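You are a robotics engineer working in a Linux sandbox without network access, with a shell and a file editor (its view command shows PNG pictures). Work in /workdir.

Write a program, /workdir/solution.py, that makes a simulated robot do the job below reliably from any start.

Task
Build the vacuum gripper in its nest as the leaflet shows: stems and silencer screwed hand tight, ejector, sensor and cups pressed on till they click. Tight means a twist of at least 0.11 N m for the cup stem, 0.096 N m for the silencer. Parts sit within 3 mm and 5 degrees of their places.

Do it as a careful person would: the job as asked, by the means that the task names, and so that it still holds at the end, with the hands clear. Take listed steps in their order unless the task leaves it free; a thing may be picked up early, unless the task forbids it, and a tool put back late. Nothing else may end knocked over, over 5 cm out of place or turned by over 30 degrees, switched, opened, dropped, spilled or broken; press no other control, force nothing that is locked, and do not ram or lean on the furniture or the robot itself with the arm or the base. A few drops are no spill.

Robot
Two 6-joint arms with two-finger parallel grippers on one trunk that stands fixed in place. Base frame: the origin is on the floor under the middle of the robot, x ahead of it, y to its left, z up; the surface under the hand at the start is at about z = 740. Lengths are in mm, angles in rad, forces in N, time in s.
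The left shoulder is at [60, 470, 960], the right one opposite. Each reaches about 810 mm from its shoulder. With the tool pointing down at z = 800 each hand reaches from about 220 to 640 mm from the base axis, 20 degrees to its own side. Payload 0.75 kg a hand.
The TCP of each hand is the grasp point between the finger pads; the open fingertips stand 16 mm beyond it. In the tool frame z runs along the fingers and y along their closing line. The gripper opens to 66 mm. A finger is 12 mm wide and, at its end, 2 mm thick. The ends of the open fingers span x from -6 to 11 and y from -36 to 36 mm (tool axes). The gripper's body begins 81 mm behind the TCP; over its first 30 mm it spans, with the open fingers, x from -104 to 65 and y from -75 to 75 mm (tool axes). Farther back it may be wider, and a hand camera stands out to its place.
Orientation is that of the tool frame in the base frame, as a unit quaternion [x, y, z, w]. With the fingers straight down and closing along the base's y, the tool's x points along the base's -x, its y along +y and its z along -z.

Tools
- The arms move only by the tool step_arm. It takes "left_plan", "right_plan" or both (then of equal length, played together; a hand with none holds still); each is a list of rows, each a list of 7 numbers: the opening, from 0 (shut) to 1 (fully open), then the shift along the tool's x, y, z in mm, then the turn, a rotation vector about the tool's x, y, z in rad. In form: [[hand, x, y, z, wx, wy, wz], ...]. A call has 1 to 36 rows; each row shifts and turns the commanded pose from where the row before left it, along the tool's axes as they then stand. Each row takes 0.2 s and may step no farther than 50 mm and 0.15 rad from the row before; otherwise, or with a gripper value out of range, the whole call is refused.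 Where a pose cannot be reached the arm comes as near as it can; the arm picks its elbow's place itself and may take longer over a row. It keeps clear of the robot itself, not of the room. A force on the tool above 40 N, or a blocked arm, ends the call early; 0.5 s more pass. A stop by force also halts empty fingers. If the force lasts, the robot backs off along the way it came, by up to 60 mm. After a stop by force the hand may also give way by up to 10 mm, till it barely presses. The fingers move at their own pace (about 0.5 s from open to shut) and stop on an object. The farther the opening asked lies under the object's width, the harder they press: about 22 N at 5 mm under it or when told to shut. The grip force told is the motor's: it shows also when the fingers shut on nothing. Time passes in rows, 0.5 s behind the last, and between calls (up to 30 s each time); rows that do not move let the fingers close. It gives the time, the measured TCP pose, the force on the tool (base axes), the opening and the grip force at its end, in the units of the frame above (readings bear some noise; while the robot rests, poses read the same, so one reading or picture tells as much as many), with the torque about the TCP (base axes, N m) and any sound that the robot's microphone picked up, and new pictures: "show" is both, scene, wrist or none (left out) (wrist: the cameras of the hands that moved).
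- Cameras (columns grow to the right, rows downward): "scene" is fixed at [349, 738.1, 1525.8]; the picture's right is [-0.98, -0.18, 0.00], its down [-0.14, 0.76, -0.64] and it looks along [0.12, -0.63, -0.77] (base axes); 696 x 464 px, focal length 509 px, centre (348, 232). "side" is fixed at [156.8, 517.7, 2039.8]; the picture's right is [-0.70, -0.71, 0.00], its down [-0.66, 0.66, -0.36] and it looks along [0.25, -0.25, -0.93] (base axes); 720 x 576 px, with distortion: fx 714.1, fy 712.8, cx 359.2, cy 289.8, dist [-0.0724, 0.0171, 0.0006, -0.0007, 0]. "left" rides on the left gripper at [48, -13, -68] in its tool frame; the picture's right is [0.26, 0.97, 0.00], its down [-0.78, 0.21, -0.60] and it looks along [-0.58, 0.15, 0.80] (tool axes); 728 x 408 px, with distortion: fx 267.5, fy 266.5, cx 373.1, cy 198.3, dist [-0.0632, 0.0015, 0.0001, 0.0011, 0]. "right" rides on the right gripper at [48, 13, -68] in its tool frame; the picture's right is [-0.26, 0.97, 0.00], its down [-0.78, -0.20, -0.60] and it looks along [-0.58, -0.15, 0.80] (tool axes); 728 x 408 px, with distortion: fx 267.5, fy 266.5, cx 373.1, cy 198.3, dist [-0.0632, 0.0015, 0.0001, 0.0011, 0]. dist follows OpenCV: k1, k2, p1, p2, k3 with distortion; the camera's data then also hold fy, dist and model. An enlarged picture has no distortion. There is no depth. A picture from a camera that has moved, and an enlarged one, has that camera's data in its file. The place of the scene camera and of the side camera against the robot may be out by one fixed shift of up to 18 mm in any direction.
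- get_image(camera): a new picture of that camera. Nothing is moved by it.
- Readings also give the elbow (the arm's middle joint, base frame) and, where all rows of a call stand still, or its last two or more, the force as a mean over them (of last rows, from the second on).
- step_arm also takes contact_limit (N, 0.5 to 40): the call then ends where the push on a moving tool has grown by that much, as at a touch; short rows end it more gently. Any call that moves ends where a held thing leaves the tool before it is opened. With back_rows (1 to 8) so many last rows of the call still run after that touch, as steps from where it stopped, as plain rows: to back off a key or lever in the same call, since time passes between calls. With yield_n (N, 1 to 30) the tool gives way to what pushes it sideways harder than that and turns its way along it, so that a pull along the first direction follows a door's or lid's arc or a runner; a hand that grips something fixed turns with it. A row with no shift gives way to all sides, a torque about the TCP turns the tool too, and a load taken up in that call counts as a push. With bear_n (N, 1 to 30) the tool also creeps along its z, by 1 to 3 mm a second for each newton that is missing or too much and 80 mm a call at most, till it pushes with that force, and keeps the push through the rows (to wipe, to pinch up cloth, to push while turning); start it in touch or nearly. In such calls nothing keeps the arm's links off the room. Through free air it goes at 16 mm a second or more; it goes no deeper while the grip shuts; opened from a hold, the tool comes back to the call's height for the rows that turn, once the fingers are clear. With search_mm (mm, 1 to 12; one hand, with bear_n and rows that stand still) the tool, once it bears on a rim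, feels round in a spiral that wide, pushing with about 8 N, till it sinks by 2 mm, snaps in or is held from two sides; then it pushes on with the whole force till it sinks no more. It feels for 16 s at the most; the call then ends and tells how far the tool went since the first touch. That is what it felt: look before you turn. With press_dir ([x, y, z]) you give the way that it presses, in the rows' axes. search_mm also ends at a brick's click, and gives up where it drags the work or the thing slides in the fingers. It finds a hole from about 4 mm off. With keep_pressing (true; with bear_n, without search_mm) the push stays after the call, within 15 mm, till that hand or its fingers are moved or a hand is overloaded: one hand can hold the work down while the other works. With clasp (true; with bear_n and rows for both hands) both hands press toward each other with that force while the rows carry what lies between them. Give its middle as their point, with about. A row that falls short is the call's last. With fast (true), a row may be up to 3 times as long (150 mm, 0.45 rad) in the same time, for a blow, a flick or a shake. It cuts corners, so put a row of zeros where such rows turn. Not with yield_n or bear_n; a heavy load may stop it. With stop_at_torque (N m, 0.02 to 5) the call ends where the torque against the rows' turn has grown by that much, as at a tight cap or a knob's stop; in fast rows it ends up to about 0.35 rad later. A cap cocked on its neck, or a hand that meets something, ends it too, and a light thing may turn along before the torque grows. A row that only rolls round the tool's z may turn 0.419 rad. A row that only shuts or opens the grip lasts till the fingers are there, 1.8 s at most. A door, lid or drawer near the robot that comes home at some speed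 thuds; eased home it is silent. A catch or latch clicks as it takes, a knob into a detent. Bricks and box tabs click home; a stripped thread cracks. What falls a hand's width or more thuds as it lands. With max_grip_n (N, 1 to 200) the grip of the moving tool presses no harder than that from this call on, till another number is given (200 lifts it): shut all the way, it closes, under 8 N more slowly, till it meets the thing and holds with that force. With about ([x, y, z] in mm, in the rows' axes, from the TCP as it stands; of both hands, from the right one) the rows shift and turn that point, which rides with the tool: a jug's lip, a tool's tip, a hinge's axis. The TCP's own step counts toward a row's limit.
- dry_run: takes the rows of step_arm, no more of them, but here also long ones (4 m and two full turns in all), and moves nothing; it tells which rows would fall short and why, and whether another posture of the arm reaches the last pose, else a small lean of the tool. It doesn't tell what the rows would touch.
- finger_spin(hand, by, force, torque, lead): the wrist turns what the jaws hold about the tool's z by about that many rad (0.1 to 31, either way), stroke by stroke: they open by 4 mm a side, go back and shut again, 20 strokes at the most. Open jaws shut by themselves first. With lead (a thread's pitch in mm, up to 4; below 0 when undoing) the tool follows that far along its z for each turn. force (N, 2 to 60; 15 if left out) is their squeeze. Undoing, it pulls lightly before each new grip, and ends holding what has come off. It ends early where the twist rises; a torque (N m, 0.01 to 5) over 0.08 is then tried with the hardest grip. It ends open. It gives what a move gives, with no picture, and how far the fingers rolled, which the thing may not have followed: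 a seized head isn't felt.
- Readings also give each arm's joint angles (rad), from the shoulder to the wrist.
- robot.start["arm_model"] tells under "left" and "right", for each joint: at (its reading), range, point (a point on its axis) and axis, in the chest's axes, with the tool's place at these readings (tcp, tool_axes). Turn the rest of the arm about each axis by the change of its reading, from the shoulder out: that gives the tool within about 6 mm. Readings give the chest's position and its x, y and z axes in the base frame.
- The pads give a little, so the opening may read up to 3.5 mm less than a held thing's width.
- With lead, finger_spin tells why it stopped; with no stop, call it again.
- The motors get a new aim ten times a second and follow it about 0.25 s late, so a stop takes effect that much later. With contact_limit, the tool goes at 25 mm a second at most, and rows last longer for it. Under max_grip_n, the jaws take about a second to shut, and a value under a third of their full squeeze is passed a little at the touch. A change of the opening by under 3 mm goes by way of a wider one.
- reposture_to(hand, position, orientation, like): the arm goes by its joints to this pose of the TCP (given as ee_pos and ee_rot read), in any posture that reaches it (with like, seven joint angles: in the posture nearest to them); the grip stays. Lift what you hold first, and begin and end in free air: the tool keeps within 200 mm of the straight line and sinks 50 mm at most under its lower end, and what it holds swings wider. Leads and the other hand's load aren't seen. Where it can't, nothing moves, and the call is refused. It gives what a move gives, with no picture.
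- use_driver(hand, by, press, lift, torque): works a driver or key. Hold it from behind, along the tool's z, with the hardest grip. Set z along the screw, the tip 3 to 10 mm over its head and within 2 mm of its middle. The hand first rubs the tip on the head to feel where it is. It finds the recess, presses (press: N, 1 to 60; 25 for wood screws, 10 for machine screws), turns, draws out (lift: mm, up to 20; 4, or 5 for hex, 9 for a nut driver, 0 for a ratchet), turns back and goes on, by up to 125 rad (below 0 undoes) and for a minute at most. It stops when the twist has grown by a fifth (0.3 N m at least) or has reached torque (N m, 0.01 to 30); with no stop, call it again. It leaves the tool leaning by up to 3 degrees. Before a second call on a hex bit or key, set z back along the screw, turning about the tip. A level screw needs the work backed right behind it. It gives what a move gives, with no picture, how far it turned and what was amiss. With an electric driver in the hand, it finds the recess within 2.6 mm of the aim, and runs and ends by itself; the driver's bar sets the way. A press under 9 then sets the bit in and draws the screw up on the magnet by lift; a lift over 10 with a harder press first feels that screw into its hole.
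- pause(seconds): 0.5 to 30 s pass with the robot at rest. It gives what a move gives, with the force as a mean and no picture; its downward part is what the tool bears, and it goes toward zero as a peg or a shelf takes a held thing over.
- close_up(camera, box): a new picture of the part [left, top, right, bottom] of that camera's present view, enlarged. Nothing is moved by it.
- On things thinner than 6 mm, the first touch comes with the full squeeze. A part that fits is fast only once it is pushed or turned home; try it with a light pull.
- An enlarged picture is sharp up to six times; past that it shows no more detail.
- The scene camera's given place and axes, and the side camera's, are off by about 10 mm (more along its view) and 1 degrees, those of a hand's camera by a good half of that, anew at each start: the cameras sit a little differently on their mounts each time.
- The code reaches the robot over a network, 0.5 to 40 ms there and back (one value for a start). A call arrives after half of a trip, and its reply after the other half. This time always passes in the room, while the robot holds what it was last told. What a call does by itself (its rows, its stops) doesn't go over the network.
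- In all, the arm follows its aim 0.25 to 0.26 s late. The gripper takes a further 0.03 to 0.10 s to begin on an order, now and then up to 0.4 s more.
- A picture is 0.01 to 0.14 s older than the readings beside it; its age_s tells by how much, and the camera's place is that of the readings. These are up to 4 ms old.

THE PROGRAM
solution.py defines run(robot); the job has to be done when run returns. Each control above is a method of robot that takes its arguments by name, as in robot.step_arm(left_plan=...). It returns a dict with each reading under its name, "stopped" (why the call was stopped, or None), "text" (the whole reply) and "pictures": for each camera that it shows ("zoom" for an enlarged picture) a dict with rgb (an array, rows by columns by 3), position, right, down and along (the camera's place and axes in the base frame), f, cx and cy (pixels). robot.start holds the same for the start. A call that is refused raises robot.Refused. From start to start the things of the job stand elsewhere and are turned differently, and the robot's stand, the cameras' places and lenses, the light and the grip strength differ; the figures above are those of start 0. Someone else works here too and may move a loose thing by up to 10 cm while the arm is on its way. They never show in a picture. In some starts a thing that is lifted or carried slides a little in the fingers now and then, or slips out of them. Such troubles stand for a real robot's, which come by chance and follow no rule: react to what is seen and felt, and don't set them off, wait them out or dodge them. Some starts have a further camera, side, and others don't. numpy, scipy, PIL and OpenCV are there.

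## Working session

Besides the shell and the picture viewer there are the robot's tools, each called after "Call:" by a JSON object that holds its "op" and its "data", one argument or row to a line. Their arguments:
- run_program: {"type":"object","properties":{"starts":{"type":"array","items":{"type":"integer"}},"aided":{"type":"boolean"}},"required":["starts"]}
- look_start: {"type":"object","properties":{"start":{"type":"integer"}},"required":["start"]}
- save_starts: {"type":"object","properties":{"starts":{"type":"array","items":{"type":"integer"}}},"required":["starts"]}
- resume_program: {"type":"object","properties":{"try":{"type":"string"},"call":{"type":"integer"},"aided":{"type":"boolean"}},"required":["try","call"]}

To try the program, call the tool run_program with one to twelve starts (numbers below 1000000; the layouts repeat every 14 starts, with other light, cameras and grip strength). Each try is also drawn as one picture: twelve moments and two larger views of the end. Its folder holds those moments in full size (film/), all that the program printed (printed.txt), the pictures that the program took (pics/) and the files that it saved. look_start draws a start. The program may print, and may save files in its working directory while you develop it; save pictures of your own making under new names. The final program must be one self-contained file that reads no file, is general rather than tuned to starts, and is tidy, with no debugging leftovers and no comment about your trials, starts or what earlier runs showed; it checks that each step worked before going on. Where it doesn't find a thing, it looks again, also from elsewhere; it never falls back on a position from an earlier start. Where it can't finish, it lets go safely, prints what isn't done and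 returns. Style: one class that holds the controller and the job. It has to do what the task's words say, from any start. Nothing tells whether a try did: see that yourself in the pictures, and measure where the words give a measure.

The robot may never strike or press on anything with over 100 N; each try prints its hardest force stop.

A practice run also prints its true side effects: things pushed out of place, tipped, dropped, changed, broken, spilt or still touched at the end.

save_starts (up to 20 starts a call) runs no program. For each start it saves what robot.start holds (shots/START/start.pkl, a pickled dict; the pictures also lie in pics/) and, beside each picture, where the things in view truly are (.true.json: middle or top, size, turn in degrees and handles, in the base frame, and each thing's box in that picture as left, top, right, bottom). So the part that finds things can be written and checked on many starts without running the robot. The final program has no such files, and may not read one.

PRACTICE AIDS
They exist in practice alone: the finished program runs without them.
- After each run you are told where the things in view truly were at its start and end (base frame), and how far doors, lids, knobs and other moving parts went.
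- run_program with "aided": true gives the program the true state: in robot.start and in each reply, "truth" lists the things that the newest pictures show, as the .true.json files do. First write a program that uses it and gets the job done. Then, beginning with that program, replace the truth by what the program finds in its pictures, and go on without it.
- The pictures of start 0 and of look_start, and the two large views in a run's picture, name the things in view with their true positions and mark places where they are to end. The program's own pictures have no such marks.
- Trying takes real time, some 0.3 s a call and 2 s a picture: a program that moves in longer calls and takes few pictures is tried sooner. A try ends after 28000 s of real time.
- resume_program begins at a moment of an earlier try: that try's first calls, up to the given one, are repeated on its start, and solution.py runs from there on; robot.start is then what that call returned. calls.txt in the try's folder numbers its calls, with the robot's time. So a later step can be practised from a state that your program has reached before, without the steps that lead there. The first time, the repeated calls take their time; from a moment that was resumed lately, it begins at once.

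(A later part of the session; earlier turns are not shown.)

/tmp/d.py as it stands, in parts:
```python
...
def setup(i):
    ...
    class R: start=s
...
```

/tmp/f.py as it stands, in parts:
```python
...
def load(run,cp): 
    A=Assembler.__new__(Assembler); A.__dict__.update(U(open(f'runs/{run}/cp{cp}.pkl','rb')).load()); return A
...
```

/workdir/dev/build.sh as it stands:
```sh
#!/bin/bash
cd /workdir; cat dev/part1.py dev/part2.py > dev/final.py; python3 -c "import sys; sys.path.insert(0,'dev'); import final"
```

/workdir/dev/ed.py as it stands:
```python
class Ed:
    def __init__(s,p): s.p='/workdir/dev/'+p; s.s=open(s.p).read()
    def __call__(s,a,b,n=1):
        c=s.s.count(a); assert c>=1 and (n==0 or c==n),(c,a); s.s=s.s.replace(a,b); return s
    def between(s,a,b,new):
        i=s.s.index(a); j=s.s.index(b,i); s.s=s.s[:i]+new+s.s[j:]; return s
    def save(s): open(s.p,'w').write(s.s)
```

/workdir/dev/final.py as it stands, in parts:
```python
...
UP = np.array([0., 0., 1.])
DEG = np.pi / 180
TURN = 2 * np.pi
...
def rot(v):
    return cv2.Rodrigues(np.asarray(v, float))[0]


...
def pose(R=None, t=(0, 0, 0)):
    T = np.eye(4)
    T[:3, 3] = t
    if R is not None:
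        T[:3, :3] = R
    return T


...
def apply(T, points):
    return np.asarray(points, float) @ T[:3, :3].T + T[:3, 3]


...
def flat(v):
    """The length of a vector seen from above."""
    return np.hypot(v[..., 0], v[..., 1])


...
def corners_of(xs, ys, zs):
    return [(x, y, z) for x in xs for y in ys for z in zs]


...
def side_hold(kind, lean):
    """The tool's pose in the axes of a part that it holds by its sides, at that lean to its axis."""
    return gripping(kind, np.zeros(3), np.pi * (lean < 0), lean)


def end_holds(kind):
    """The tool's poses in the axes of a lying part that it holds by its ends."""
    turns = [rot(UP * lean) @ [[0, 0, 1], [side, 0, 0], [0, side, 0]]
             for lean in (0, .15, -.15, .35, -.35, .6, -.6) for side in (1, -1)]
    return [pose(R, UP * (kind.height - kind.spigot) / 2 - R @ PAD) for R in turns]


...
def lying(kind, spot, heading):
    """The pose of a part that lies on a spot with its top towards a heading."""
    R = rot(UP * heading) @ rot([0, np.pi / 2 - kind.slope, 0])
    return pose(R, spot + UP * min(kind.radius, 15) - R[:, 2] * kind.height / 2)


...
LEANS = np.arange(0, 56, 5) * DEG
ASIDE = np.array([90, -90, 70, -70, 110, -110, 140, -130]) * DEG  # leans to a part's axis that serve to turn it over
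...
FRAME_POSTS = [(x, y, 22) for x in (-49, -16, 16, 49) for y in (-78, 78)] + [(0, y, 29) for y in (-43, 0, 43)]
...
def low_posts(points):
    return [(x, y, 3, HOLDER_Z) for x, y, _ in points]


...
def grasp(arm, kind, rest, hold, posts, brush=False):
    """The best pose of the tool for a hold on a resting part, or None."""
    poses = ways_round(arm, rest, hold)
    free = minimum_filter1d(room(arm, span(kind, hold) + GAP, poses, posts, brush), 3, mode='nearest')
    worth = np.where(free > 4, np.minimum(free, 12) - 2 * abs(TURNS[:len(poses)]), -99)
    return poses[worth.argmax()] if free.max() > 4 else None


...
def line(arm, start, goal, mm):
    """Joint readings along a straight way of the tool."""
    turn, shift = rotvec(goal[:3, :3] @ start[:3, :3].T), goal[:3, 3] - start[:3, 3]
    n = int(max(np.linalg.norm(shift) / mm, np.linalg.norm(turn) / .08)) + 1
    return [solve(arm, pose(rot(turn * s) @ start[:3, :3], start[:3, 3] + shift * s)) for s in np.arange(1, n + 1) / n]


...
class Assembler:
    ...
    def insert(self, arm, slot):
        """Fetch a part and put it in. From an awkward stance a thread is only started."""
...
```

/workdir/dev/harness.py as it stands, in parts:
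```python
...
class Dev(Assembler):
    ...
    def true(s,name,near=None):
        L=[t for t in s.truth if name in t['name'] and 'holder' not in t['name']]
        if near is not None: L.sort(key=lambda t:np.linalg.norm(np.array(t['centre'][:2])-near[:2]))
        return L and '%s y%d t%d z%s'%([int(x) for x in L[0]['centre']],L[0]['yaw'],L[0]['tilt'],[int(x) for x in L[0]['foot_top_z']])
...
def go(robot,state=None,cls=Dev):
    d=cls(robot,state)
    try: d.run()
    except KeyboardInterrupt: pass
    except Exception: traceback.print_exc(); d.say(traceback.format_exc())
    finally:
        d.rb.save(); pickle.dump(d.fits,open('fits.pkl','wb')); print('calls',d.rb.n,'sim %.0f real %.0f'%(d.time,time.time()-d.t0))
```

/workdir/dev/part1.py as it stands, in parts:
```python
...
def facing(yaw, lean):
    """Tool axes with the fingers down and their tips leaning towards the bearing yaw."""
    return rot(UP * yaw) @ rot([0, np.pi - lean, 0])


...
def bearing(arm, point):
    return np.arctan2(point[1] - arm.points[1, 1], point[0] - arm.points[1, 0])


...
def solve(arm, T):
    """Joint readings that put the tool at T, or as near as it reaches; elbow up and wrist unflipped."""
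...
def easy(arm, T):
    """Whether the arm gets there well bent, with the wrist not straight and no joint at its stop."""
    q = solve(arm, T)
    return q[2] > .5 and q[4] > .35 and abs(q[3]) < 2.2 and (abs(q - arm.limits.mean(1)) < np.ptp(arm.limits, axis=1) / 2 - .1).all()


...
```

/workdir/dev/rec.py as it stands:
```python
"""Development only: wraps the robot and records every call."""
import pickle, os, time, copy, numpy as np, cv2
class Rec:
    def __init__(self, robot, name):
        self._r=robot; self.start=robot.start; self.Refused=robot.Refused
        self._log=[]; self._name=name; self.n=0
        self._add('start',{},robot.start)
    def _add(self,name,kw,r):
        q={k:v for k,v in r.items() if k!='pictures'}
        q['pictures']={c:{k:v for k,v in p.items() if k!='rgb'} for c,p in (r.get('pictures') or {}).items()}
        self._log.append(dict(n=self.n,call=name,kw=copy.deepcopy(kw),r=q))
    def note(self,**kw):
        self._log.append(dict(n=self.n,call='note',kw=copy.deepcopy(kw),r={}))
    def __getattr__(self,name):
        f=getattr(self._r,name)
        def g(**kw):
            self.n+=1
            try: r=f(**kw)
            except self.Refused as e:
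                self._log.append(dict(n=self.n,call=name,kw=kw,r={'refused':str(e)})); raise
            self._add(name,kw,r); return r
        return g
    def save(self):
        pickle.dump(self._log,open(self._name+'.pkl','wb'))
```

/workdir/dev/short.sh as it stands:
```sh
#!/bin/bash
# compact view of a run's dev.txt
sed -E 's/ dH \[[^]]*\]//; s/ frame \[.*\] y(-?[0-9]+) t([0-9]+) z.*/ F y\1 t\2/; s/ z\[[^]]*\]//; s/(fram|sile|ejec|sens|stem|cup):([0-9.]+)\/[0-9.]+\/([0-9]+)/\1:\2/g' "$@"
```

```bash
cd /workdir; bash dev/short.sh runs/034_start2/dev.txt | grep -v -E "mouth|guide|press|fingers .*\[|senses" | cut -c1-230
```

```text
#15 t18 calibrated left fram:0.98 fram:0.89 fram:1.00 fram:0.95 [-0.0 0.1 0.2 -2.5 0.5 1.2] [526.0 157.7 793.1 0.0 0.0 0.6] [524, 150, 771] y-90 t0
#30 t37 calibrated right fram:0.97 fram:1.00 fram:0.99 fram:0.99 [0.0 0.1 0.2 -0.1 0.9 3.9] [519.9 150.7 793.9 0.0 0.0 0.4] [524, 150, 771] y-90 t0
#30 t37 CHECKPOINT silencer [0. 0.] real 58
#37 t44  identify left silencer [582.5 350.3 773.0] stem:0.24 sile:0.73 [582.9 350.0 768.7] tilt 0 head 0 [584, 340, 770] y-113 t0
#37 t44  take left own 0 lean 0 turn 56
#46 t56  taken w 16.6 sile:0.77 sile:0.75 [0.7 0.3 -0.5 -1.3 0.7 0.0] [-0.1 -0.2 -0.0] [584, 342, 824] y-114 t2
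#46 t56 CHECKPOINT held real 90
#46 t56  engage lean 0 [-100.0 0.0 100.0]
#90 t134   screw 4.17 turns 5 3 1 2 0 2 0 5 -5 5 4 4 6 4 15 22
#93 t143    !! step_arm None stopped in row 3 (left hand): the torque grew by the amount asked; the commanded pose is now the measured one
#93 t143   twisttest 0.08 before 0.04 after -0.10 F 31.2 stopped in row 3 (left hand): the torque grew by the amount asked; the commanded pose is now the measured one [524, 150, 806] y156 t0
#100 t151    !! step_arm None stopped in row 3 (left hand): the torque grew by the amount asked; the commanded pose is now the measured one
#100 t151   twisttest 0.11 before 0.04 after -0.11 F 31.1 stopped in row 3 (left hand): the torque grew by the amount asked; the commanded pose is now the measured one [524, 150, 806] y156 t0
#107 t160    !! step_arm None stopped in row 3 (left hand): the torque grew by the amount asked; the commanded pose is now the measured one
#107 t160   twisttest 0.14 before -0.02 after -0.09 F 31.3 stopped in row 3 (left hand): the torque grew by the amount asked; the commanded pose is now the measured one [524, 150, 806] y156 t0
#114 t170   twisttest 0.17 before 0.10 after 0.22 F 31.0 None [524, 150, 806] y156 t0
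#121 t182    !! step_arm None stopped in row 10 (left hand): the torque grew by the amount asked; the commanded pose is now the measured one
#121 t182   twisttest 0.21 before 0.02 after -0.08 F 31.6 stopped in row 10 (left hand): the torque grew by the amount asked; the commanded pose is now the measured one [524, 150, 806] y156 t0
#128 t193    !! step_arm None stopped in row 5 (left hand): the torque grew by the amount asked; the commanded pose is now the measured one
#128 t193   twisttest 0.26 before -0.11 after -0.07 F 31.4 stopped in row 5 (left hand): the torque grew by the amount asked; the commanded pose is now the measured one [524, 150, 806] y156 t0
#139 t205   height True 0.19 fram:0.97 fram:0.68 sile:0.74 [524, 150, 806] y156 t0 F y-91 t0
#139 t205 CHECKPOINT stem [-49.  78.] real 311
#146 t213  identify left stem [324.5 -576.0 773.0] stem:0.00 sile:0.00 False [389, 303, 771] y-109 t0
#146 t213  nothing at left [430.0 -10.0]
#149 t216  nothing at left [300.0 -10.0]
#153 t219  identify left stem [392.3 306.9 773.0] stem:0.39 sile:0.33 False [389, 303, 771] y-109 t0
#154 t219  identify left stem [408.6 350.8 773.0] stem:0.38 sile:0.09 False [404, 349, 771] y-109 t0
#155 t219  identify left stem [600.4 396.3 773.0] stem:0.40 sile:0.24 False [434, 440, 771] y-109 t0
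#155 t219  nothing at left [430.0 150.0]
#159 t234  identify left stem [386.9 307.7 773.0] stem:0.80 sile:0.44 [389.3 308.3 770.2] tilt 0 head 0 [389, 303, 771] y-109 t0
#159 t234  take left own 0 lean 0 turn -40
#170 t247  taken w 20.2 stem:0.73 stem:0.78 [1.0 0.1 -0.8 -0.3 -0.1 0.0] [-1.2 0.7 -0.5] [388, 304, 826] y-108 t0
#170 t247 CHECKPOINT held real 380
#170 t247  engage lean 0 [-100.0 0.0 100.0]
#172 t250    !! step_arm None stopped in row 8 (left hand): the held thing left the tool; the commanded pose is now the measured one
#172 t250 TROUBLE the left arm stopped: the stem has left the fingers
#172 t250 recover
#173 t250 CHECKPOINT stem [-49.  78.] real 386
#176 t253  level fram:1.00 [0.5 -0.4 0.3 -0.1 -0.1 -1.1] [524, 150, 771] y-91 t0
#180 t256   height False 2.09 fram:0.99 fram:0.90 stem:0.05 [404, 349, 771] y-109 t0 F y-91 t0
#184 t259  identify left stem [402.7 355.2 773.0] stem:0.80 sile:0.45 [403.9 355.8 769.3] tilt 0 head 0 [404, 349, 771] y-109 t0
#184 t259  take left own 0 lean 0 turn -52
#194 t271  taken w 20.5 stem:0.75 stem:0.73 [0.0 -0.0 -0.7 -0.2 -0.6 0.0] [-1.6 -1.0 -0.4] [403, 349, 826] y-109 t1
#194 t271 CHECKPOINT held real 418
#194 t271  engage lean 0 [-100.0 0.0 100.0]
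#241 t349   screw 4.17 turns 5 6 9 2 7 6 2 2 6 7 5 1 0 5 20 28
#244 t357    !! step_arm None stopped in row 3 (left hand): the torque grew by the amount asked; the commanded pose is now the measured one
#244 t357   twisttest 0.08 before 0.04 after -0.03 F 31.2 stopped in row 3 (left hand): the torque grew by the amount asked; the commanded pose is now the measured one [476, 229, 807] y-80 t0
#251 t366    !! step_arm None stopped in row 3 (left hand): the torque grew by the amount asked; the commanded pose is now the measured one
#251 t366   twisttest 0.11 before 0.02 after -0.02 F 30.9 stopped in row 3 (left hand): the torque grew by the amount asked; the commanded pose is now the measured one [476, 229, 807] y-81 t0
#258 t374    !! step_arm None stopped in row 3 (left hand): the torque grew by the amount asked; the commanded pose is now the measured one
#258 t374   twisttest 0.14 before 0.11 after 0.02 F 30.9 stopped in row 3 (left hand): the torque grew by the amount asked; the commanded pose is now the measured one [476, 229, 807] y-81 t0
#265 t383    !! step_arm None stopped in row 3 (left hand): the torque grew by the amount asked; the commanded pose is now the measured one
#265 t383   twisttest 0.17 before 0.01 after -0.04 F 31.1 stopped in row 3 (left hand): the torque grew by the amount asked; the commanded pose is now the measured one [476, 229, 807] y-80 t0
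#272 t394   twisttest 0.21 before 0.03 after 0.28 F 30.9 None [476, 229, 806] y-81 t0
#279 t406   twisttest 0.26 before 0.02 after 0.36 F 31.6 None [477, 229, 807] y-81 t0
#290 t417   height True 0.45 fram:0.99 fram:0.85 stem:0.76 [476, 229, 807] y-81 t0 F y-91 t0
#290 t417 CHECKPOINT get real 630
#297 t425  identify right cup [572.1 -113.0 773.0] cup:0.77 [568.4 -114.6 772.6] tilt 0 head 0 [573, -115, 773] y-74 t0
#297 t425  put aside right
#300 t430  take right own 10 lean 10 turn 20
#309 t440  taken w 31.7 cup:0.80 cup:0.88 [0.2 -0.3 0.9 0.7 -0.1 -0.1] [0.4 0.1 -1.2] [574, -114, 829] y-74 t1
#329 t460  set down [380.0 0.0 754.8] tilt 0 head 0 cup:0.84
#332 t467 KNOCKED
#332 t467  put aside -> True
#338 t474  identify left cup [409.7 25.7 773.0] cup:0.80 [412.6 24.2 755.7] tilt 0 head 0 [408, 18, 755] y-69 t0
#338 t474  take left own 20 lean 20 turn 0
#349 t486  taken w 29.5 cup:0.76 cup:0.80 [-0.1 -0.5 -1.8 1.2 -1.5 -0.4] [-0.5 0.5 -0.7] [407, 19, 811] y-79 t2
#351 t491    !! step_arm thud None
#351 t491 DROPPED [335.9 4.6 879.0]
#351 t491 CHECKPOINT get real 738
#355 t495  identify left cup [507.4 -50.0 773.0] cup:0.88 [524.3 -57.1 755.3] tilt 69 head -145 [520, -64, 754] y-115 t69
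#355 t495  put aside left
#355 t495  put aside -> False
#361 t508  identify right cup [505.4 -69.8 773.0] cup:0.88 [515.5 -62.8 753.1] tilt 69 head -145 [520, -64, 754] y-115 t69
#361 t508  put aside right
#364 t517  take right own 40 lean -29 turn 173
#373 t531  taken w 31.0 cup:0.86 cup:0.89 [-1.4 -0.3 1.3 1.0 -0.4 -0.8] [-1.3 -0.9 -0.3] [521, -62, 811] y-113 t69
#386 t550  set down [380.0 0.0 754.8] tilt 0 head 0 cup:0.83
#386 t550  put aside -> True
#391 t556  identify left cup [387.7 7.6 773.0] cup:0.71 [390.0 5.5 754.6] tilt 0 head 0 [385, 0, 755] y41 t0
#391 t556  take left own 20 lean 20 turn 0
#403 t569  taken w 31.7 cup:0.77 cup:0.80 [-0.4 0.2 -0.1 -0.3 -0.4 0.1] [-0.8 0.5 0.7] [386, 0, 811] y41 t1
#405 t575 DROPPED [327.7 -12.2 824.8]
#405 t575 CHECKPOINT cup [-49.  78.] real 859
#408 t578  level fram:0.99 [0.5 -0.2 0.3 -0.2 0.2 -1.2] [524, 150, 771] y-91 t0
#412 t581   height False 6.70 fram:0.96 fram:0.83 cup:0.15 [480, 34, 754] y-50 t66 F y-91 t0
#416 t585  identify left cup [567.3 -47.9 773.0] cup:0.81 [561.0 -44.6 774.1] tilt 0 head 0 [557, -51, 773] y-75 t0
#416 t585  put aside left
#416 t585  put aside -> False
#422 t592  identify right cup [554.9 -48.1 773.0] cup:0.74 [552.1 -50.9 772.0] tilt 0 head 0 [557, -51, 773] y-75 t0
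#422 t592  put aside right
#425 t596  take right own 20 lean 20 turn -0
#440 t612  taken w 29.5 cup:0.85 cup:0.86 [-0.0 -0.0 -1.2 0.1 -0.4 -0.1] [0.5 0.3 -0.4] [557, -52, 829] y-74 t0
#455 t628  set down [380.0 0.0 754.8] tilt 0 head 0 cup:0.81
#455 t628  put aside -> True
#460 t635  identify left cup [388.9 8.5 773.0] cup:0.75 [390.4 6.0 755.2] tilt 0 head 0 [386, 1, 755] y-58 t0
#460 t635  take left own 20 lean 20 turn -0
#471 t646  taken w 31.7 cup:0.76 cup:0.81 [-0.6 -0.2 -0.6 0.2 -0.7 -0.1] [-0.3 0.7 -0.1] [386, 2, 811] y-58 t0
#471 t646 CHECKPOINT held real 965
#471 t646  engage lean 20 [-100.0 0.0 100.0]
#495 t666    !! step_arm snap None
#502 t672   height True 0.13 fram:0.84 fram:0.81 cup:0.73 [477, 229, 833] y-33 t0 F y-91 t0
#502 t672 recover
```

```bash
cd /workdir; ls runs/034_start2/film; python3 - <<'E'
import cv2,numpy as np,glob
F=sorted(glob.glob('runs/034_start2/o*level*.jpg'))+sorted(glob.glob('runs/034_start2/o*calib*.jpg'))[:3]
print(F)
ims=[cv2.resize(cv2.imread(f),(910,510)) for f in (F[1],F[2],F[3],F[4])]
cv2.imwrite('view/m.png',np.vstack([np.hstack(ims[:2]),np.hstack(ims[2:])]))
E
```

```text
00_0s.png
01_41s.png
02_57s.png
03_96s.png
04_124s.png
05_175s.png
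06_209s.png
07_296s.png
08_374s.png
09_495s.png
10_583s.png
11_676s.png
['runs/034_start2/o0176_level.jpg', 'runs/034_start2/o0408_level.jpg', 'runs/034_start2/o0015_calib.jpg', 'runs/034_start2/o0015_calib1.jpg', 'runs/034_start2/o0015_calib2.jpg']
```

View /workdir/view/m.png

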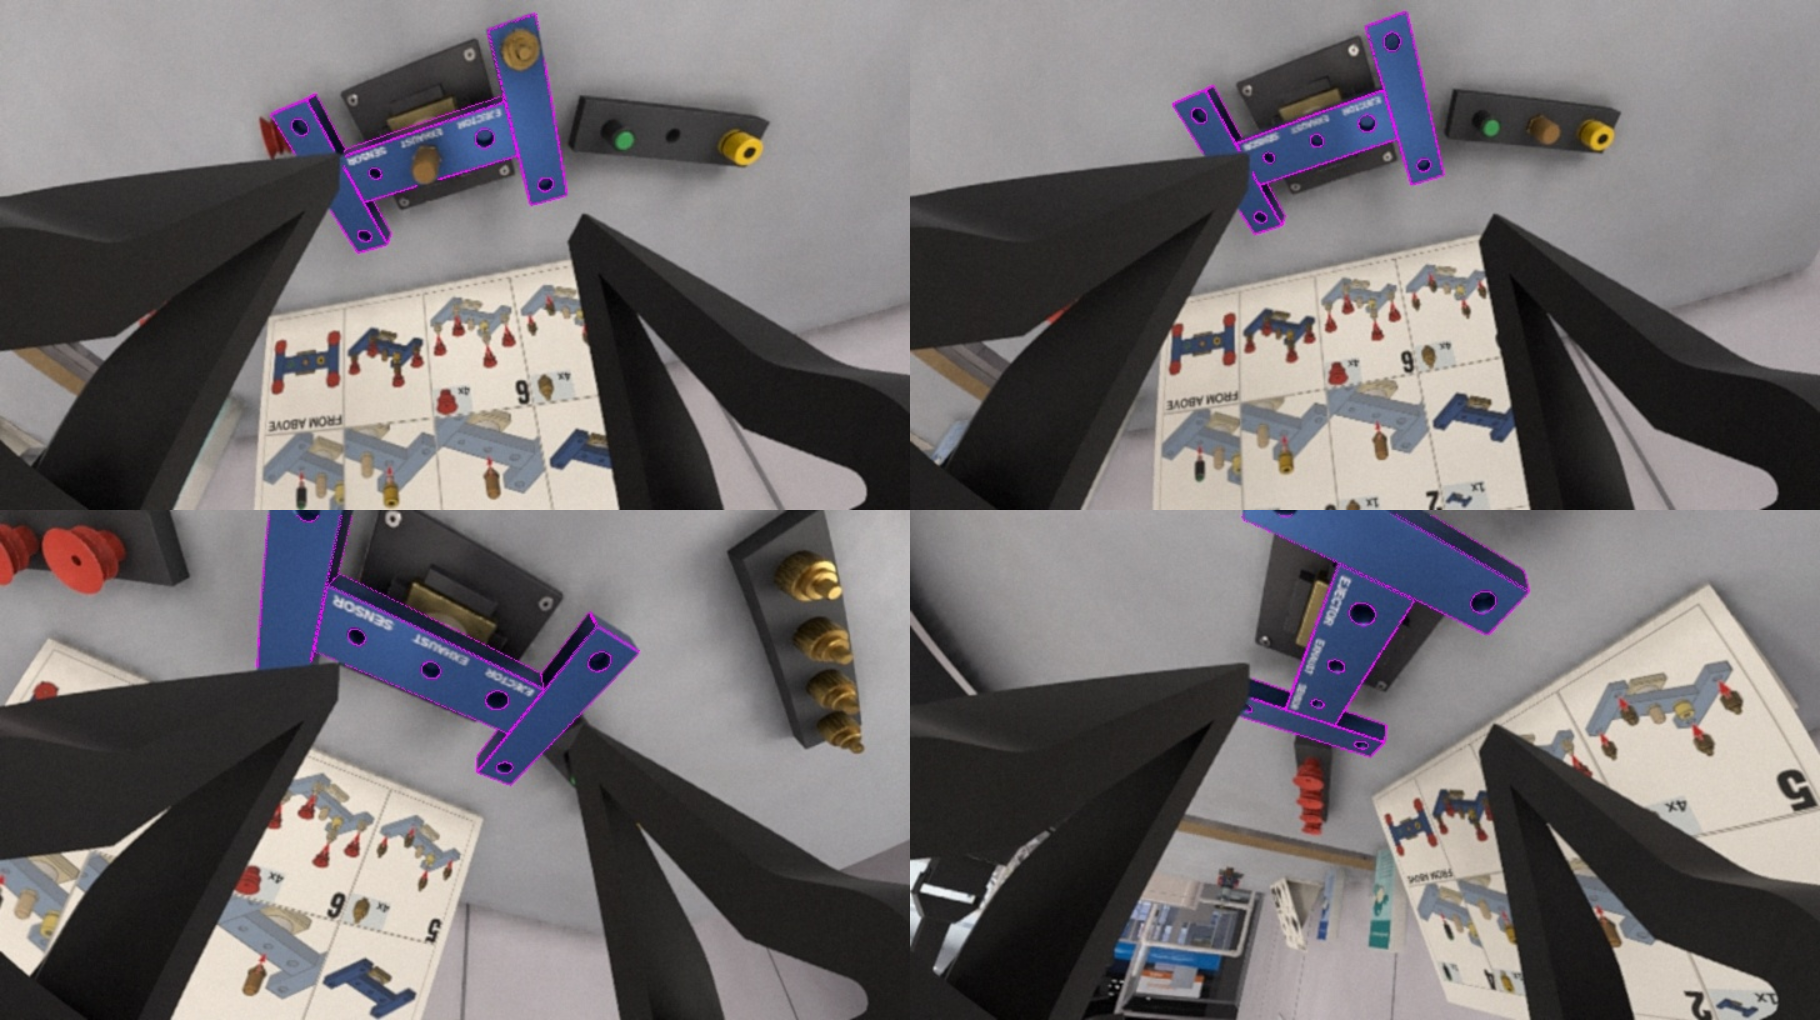

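View /workdir/runs/034_start2/film/11_676s.png

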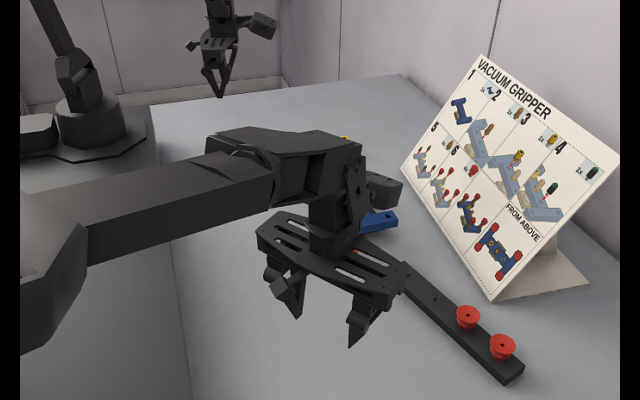

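```bash
cd /workdir; cat /tmp/d.py | head -40; python3 - <<'E'
import json,glob
for s in range(14):
    T={}
    for f in glob.glob(f'shots/{s}/pics/*.true.json'):
        d=json.load(open(f)); d=d if isinstance(d,list) else d.get('things',d)
        for t in d:
            if 'holder' in t['name'] or 'frame' in t['name']: T[t['name']]=t
    print(s,[(k[:4],[int(x) for x in v['centre'][:2]],int(v['yaw']),[int(x) for x in v['size']]) for k,v in sorted(T.items())])
E
```

```text
import sys; sys.path.insert(0,'/workdir/dev')
from dbg import *
def setup(i):
    s=pickle.load(open(f'/workdir/shots/{i}/start.pkl','rb')); T={}
    for c in('scene','side','left','right'):
        try:
            for t in json.load(open(f'/workdir/shots/{i}/pics/000_{c}.true.json'))['things']: T[t['name'],tuple(t['centre'])]=t
        except FileNotFoundError: pass
    T=list(T.values()); c=[t for t in T if 'frame' in t['name']][0]['centre']
    class R: start=s
    A=Assembler(R); a=A.left; a.frame=A.right.frame=pose(t=(*c[:2],794))
    corners = sorted(CORNERS, key=lambda xy: -flat(apply(a.frame, (*xy, 0)) - a.points[1]))
    places = [(SILENCER, (0, 0)), (EJECTOR, (0, 43)), (SENSOR, (0, -43))]+[(kind, xy) for kind in (STEM, CUP) for xy in corners]
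    A.slots=[Record(kind=k,at=np.array([*xy,k.seat],float),filled=False) for k,xy in places]
    return A,s,T,c
if __name__=='__main__':
  for i in map(int,sys.argv[1:]):
    A,s,T,c=setup(i); a=A.left
    small=[t for t in T if t['size'][0]<40]; print('layout',i,c)
    for sl in A.slots:
        t0=time.time(); W=stances(a,sl.kind,apply(a.frame,sl.at),A.posts(a,sl)); dt=time.time()-t0; b=bearing(a,apply(a.frame,sl.at)); sl.filled=True
        w=W[0]; G=[]
        for t in small:
            if {'stem':'stem','cup':'suction'}.get(sl.kind.name,sl.kind.name) in t['name']:
                base=np.array([*t['centre'][:2],759.]); posts=[(*o['centre'][:2],20 if 'suction' in o['name'] else 13,791) for o in small if o is not t]+[(*apply(a.frame,(x,y,0))[:2],r,794) for x,y,r in FRAME_POSTS]+A.posts(a)
                y=grasp(a,sl.kind,pose(t=base),side_hold(sl.kind,w.lean),posts); G.append(None if y is None else round((yaw_of(y)-bearing(a,base))/DEG))
        if sl.kind is CUP: y=grasp(a,CUP,pose(t=[380,0,740.]),side_hold(CUP,w.lean),posts); G.append(('spot',y is not None and round((yaw_of(y)-bearing(a,[380,0]))/DEG)))
        f=lambda w:'%d[%d %d %d]'%(round(w.lean/DEG),round((w.low-b)/DEG),round((w.yaw-b)/DEG),round((w.high-b)/DEG))
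        print('  ',sl.kind.name,sl.at[:2],' '.join(f(w) for w in W[:2]),'|',' '.join(f(w) for w in W if w.lean>48*DEG and sl.kind is not CUP),G,'%.1fs'%dt)
0 [('cup ', [502, -106], -76, [264, 42, 24]), ('fitt', [539, 382], -95, [162, 42, 18]), ('grip', [524, 150], -90, [186, 128, 46]), ('stem', [399, 408], -101, [192, 42, 18])]
1 [('cup ', [566, -128], -107, [264, 42, 24]), ('fitt', [630, 419], -104, [162, 42, 18]), ('grip', [524, 150], -90, [186, 128, 46]), ('stem', [465, 397], -82, [192, 42, 18])]
2 [('cup ', [582, -147], -74, [264, 42, 24]), ('fitt', [584, 340], -113, [162, 42, 18]), ('grip', [524, 150], -90, [186, 128, 46]), ('stem', [411, 372], -109, [192, 42, 18])]
3 [('fitt', [550, 431], -74, [162, 42, 18]), ('grip', [524, 150], -90, [186, 128, 46]), ('stem', [413, 425], -64, [192, 42, 18])]
4 [('cup ', [407, -54], -70, [264, 42, 24]), ('fitt', [624, 415], -90, [162, 42, 18]), ('grip', [574, 150], -90, [186, 128, 46]), ('stem', [480, 401], -59, [192, 42, 18])]
5 [('cup ', [576, -98], -83, [264, 42, 24]), ('fitt', [563, 366], -88, [162, 42, 18]), ('grip', [524, 150], -90, [186, 128, 46]), ('stem', [421, 420], -56, [192, 42, 18])]
6 [('cup ', [556, -166], -75, [264, 42, 24]), ('fitt', [518, 382], -76, [162, 42, 18]), ('grip', [524, 150], -90, [186, 128, 46]), ('stem', [420, 364], -98, [192, 42, 18])]
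7 [('cup ', [444, -152], -73, [264, 42, 24]), ('fitt', [556, 320], -115, [162, 42, 18]), ('grip', [574, 100], -90, [186, 128, 46]), ('stem', [398, 243], -56, [192, 42, 18])]
8 [('cup ', [484, -134], -103, [264, 42, 24]), ('fitt', [596, 383], -89, [162, 42, 18]), ('grip', [574, 150], -90, [186, 128, 46]), ('stem', [479, 373], -103, [192, 42, 18])]
9 [('cup ', [433, -139], -79, [264, 42, 24]), ('fitt', [512, 382], -76, [162, 42, 18]), ('grip', [524, 150], -90, [186, 128, 46]), ('stem', [407, 370], -100, [192, 42, 18])]
10 [('cup ', [409, -2], -89, [264, 42, 24]), ('grip', [574, 150], -90, [186, 128, 46]), ('stem', [398, 323], -78, [192, 42, 18])]
11 [('cup ', [394, -89], -72, [264, 42, 24]), ('grip', [524, 200], -90, [186, 128, 46]), ('stem', [472, 419], -78, [192, 42, 18])]
12 [('cup ', [543, -129], -82, [264, 42, 24]), ('fitt', [529, 343], -90, [162, 42, 18]), ('grip', [524, 150], -90, [186, 128, 46]), ('stem', [359, 408], -104, [192, 42, 18])]
13 [('cup ', [540, -157], -64, [264, 42, 24]), ('fitt', [584, 427], -97, [162, 42, 18]), ('grip', [524, 150], -90, [186, 128, 46]), ('stem', [464, 389], -83, [192, 42, 18])]
```

```bash
cd /workdir; cat > /tmp/cov.py <<'E'
import sys; sys.path.insert(0,'/tmp')
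from d import *
import final
from PIL import Image,ImageDraw
def scene(i,k):
    A,s,T,c=setup(i); a=A.left
    for sl in A.slots[:k]: sl.filled=True
    low=[]; boxes=[(np.array(c[:2]),0,(110,110))]+[(np.array(t['centre'][:2]),t['yaw']*DEG,t['size'][:2]) for t in T if 'holder' in t['name']]
    G=np.array(corners_of(range(200,760,6),range(-350,600,6),[746.]))
    def inside(P,box,m=0):
        L=(P[...,:2]-box[0])@rot(UP*box[1])[:2,:2]; return (abs(L)<np.array(box[2])/2+m).all(-1)
    low=G[np.any([inside(G,b,2) for b in boxes],0)]
    names={'silencer':0,'ejector':1,'sensor':2,'stem':6,'suction':99}
    small=[t for t in T if t['size'][0]<40 and any(n in t['name'] and v>k for n,v in names.items())]
    posts=[(*o['centre'][:2],19 if 'suction' in o['name'] else 12,790) for o in small]+[(*apply(a.frame,(x,y,0))[:2],r,794) for x,y,r in FRAME_POSTS]+A.posts(a)
    return A,c,boxes,low,posts,inside
def sample_rest(kind,c,boxes,inside,rng,R):
    while True:
        p=np.array([c[0]+rng.uniform(-R[0],R[1]),c[1]+rng.uniform(-R[2],R[2]),740.])
        if inside(p,(boxes[0][0],0,(70,70)),kind.radius) or any(inside(p,b,kind.radius+3) for b in boxes[1:]): continue
        if inside(p,boxes[0]): p[2]=748
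        elif inside(p,boxes[0],kind.radius): continue
        u=rng.random()
        if u<.8: return lying(kind,p,rng.uniform(0,TURN)),p
        return (pose(t=p+UP*kind.spigot) if u<.9 else pose(rot([np.pi,0,0]),p+UP*kind.height)),p
def can(arm,kind,rest,posts):
    holds=[side_hold(kind,l) for l in (*LEANS,*ASIDE)]+end_holds(kind)
    for brush in (False,True):
        for h in holds:
            if grasp(arm,kind,rest,h,posts,brush) is not None: return 2-brush
    return 0
def picture(c,boxes,posts,marks):
    im=Image.new('RGB',(760,900),'white'); D=ImageDraw.Draw(im); X=lambda p:(380+(c[1]-p[1])*1.3,300-(p[0]-c[0])*1.6)
    for b in boxes: D.polygon([X(b[0]+rot(UP*b[1])[:2,:2]@(np.array(s)*b[2]/2)) for s in((1,1),(1,-1),(-1,-1),(-1,1))],fill='#bbb')
    for x,y,r,t in posts: u,v=X((x,y)); D.ellipse([u-r*1.3,v-r*1.6,u+r*1.3,v+r*1.6],outline='blue')
    for p,rest,col in marks:
        u,v=X(p); D.ellipse([u-4,v-4,u+4,v+4],fill=col); D.line([X(p),X(p+rest[:3,2]*10)],fill=col,width=2)
    return np.array(im)[:680,:,::-1]
if __name__=='__main__':
    ims=[]
    for i,k in((0,9),(0,4),(7,9),(7,2)):
        A,c,boxes,low,posts,inside=scene(i,k); kind=A.slots[k].kind; rng=np.random.default_rng(1); marks=[]; t=time.time()
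        for n in range(130):
            rest,p=sample_rest(kind,c,boxes,inside,rng,(200,110,220)); P=posts+low_posts(low[(flat(low-p)<90)&(flat(low-p)>kind.radius)])
            r=max(can(A.left,kind,rest,P),can(A.right,kind,rest,P)); marks.append((p,rest,['red','orange','green'][r]))
        print(i,kind.name,np.mean([m[2]=='red' for m in marks]),time.time()-t,flush=True); ims.append(picture(c,boxes,posts,marks))
    cv2.imwrite('/workdir/view/m.png',np.vstack([np.hstack(ims[:2]),np.hstack(ims[2:])]))
E
python3 /tmp/cov.py
```

```text
0 cup 0.2923076923076923 18.990938425064087
0 stem 0.2846153846153846 17.109380960464478
7 cup 0.3076923076923077 15.232348918914795
7 sensor 0.33076923076923076 15.725970029830933
```

View /workdir/view/m.png

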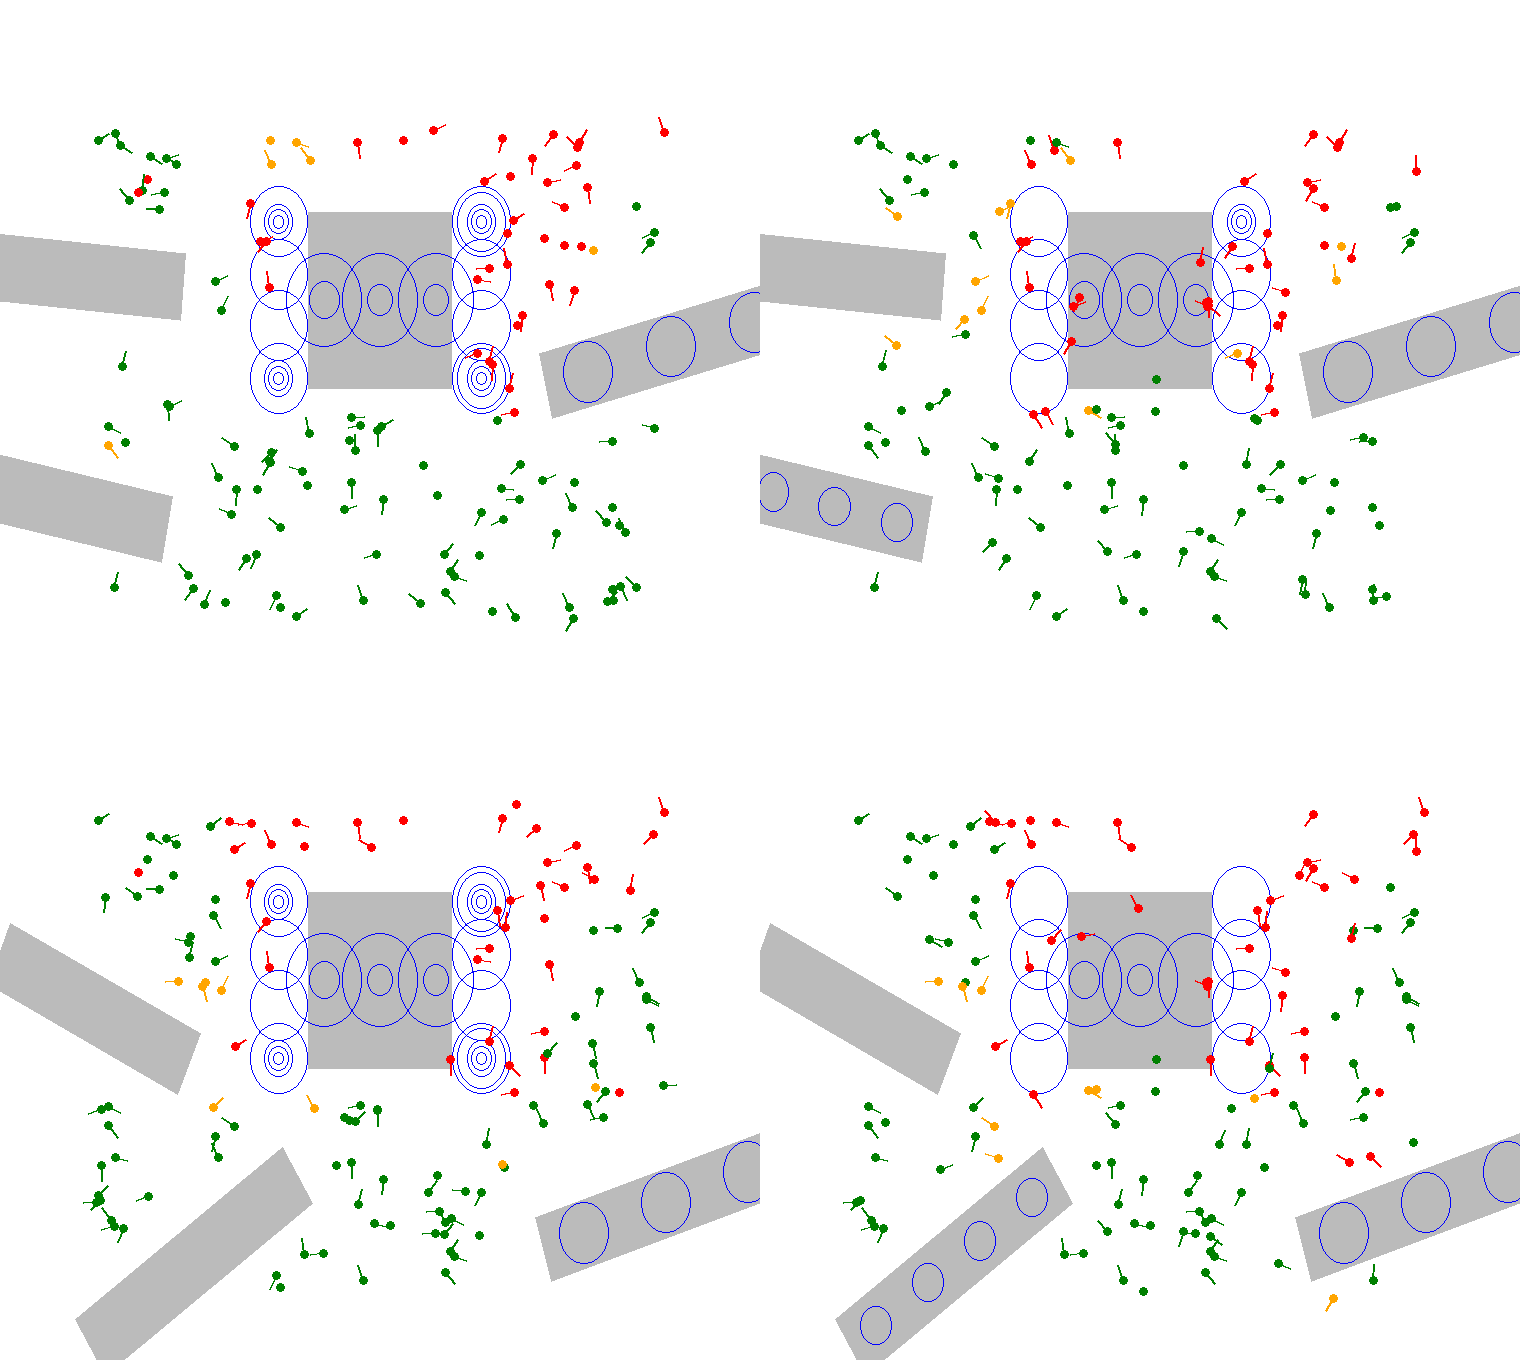

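```bash
cd /workdir/dev; python3 - <<'E'
from ed import Ed
e=Ed('part2.py')
e("left=(330, 380, 960)","left=(300, 540, 960)")
e.save()
E
bash build.sh; cat > ../solution.py <<'E'
import sys; sys.path.insert(0,'/workdir/dev')
import harness
def run(robot): harness.go(robot)
E
cd ..; python3 - <<'E'
import sys; sys.path.insert(0,'/tmp')
from d import *
A,s,T,c=setup(0); a=A.left; p=np.array(A.PARKS['left'],float); G=pose(facing(bearing(a,p),0),p); print(easy(a,G),solve(a,G),a.limits)
E
```

```text
True [-0.28 -0.3   2.23 -0.    1.22  0.  ] [[-3.05  3.05]
 [-1.82  1.22]
 [ 0.03  3.11]
 [-3.05  3.05]
 [-1.83  2.2 ]
 [-3.05  3.05]]
```

Call:
{"op": "run_program", "data": {
  "starts": [21]
}}

```text
start 21: the program ran to its end; ended at 1355 s after 980 calls; force stops 0; side effects: none; picture: runs/035_start21/film.png
truly, at the start (base frame, mm): silencer middle [557.0, 320.0, 770.0], turned -115.0 degrees; ejector cartridge middle [579.0, 369.0, 764.0], turned -115.0 degrees; vacuum sensor middle [534.0, 271.0, 766.0], turned -115.0 degrees; cup stem middle [358.0, 303.0, 771.0], turned -57.0 degrees; cup stem middle [385.0, 263.0, 771.0], turned -57.0 degrees; cup stem middle [411.0, 223.0, 771.0], turned -57.0 degrees; cup stem middle [438.0, 183.0, 771.0], turned -57.0 degrees; suction cup middle [416.0, -57.0, 773.0], turned -74.0 degrees; suction cup middle [435.0, -120.0, 773.0], turned -74.0 degrees; suction cup middle [454.0, -184.0, 773.0], turned -74.0 degrees; suction cup middle [472.0, -247.0, 773.0], turned -74.0 degrees; cup holder middle [444.0, -152.0, 752.0], turned -74.0 degrees; gripper frame middle [574.0, 100.0, 771.0], turned -90.0 degrees; stem holder middle [398.0, 243.0, 749.0], turned -57.0 degrees; fittings holder middle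 [557.0, 320.0, 749.0], turned -115.0 degrees
truly, at the end (base frame, mm): silencer middle [574.0, 100.0, 806.0], turned -124.0 degrees; ejector cartridge middle [575.0, 143.0, 800.0], turned -148.0 degrees; vacuum sensor middle [574.0, 57.0, 802.0], turned -71.0 degrees; cup stem middle [525.0, 22.0, 807.0], turned -29.0 degrees; cup stem middle [623.0, 21.0, 807.0], turned -20.0 degrees; cup stem middle [624.0, 177.0, 807.0], turned -13.0 degrees; cup stem middle [526.0, 178.0, 807.0], turned -52.0 degrees; suction cup middle [623.0, 21.0, 833.0], turned -30.0 degrees; suction cup middle [525.0, 22.0, 833.0], turned -35.0 degrees; suction cup middle [624.0, 177.0, 833.0], turned -31.0 degrees; suction cup middle [526.0, 178.0, 833.0], turned -15.0 degrees; cup holder middle [445.0, -152.0, 752.0], turned -73.0 degrees; stem holder middle [398.0, 243.0, 749.0], turned -56.0 degrees; fittings holder middle [556.0, 321.0, 749.0], turned -115.0 degrees
The vacuum gripper is built.
calls 980 sim 1355 real 2069
```

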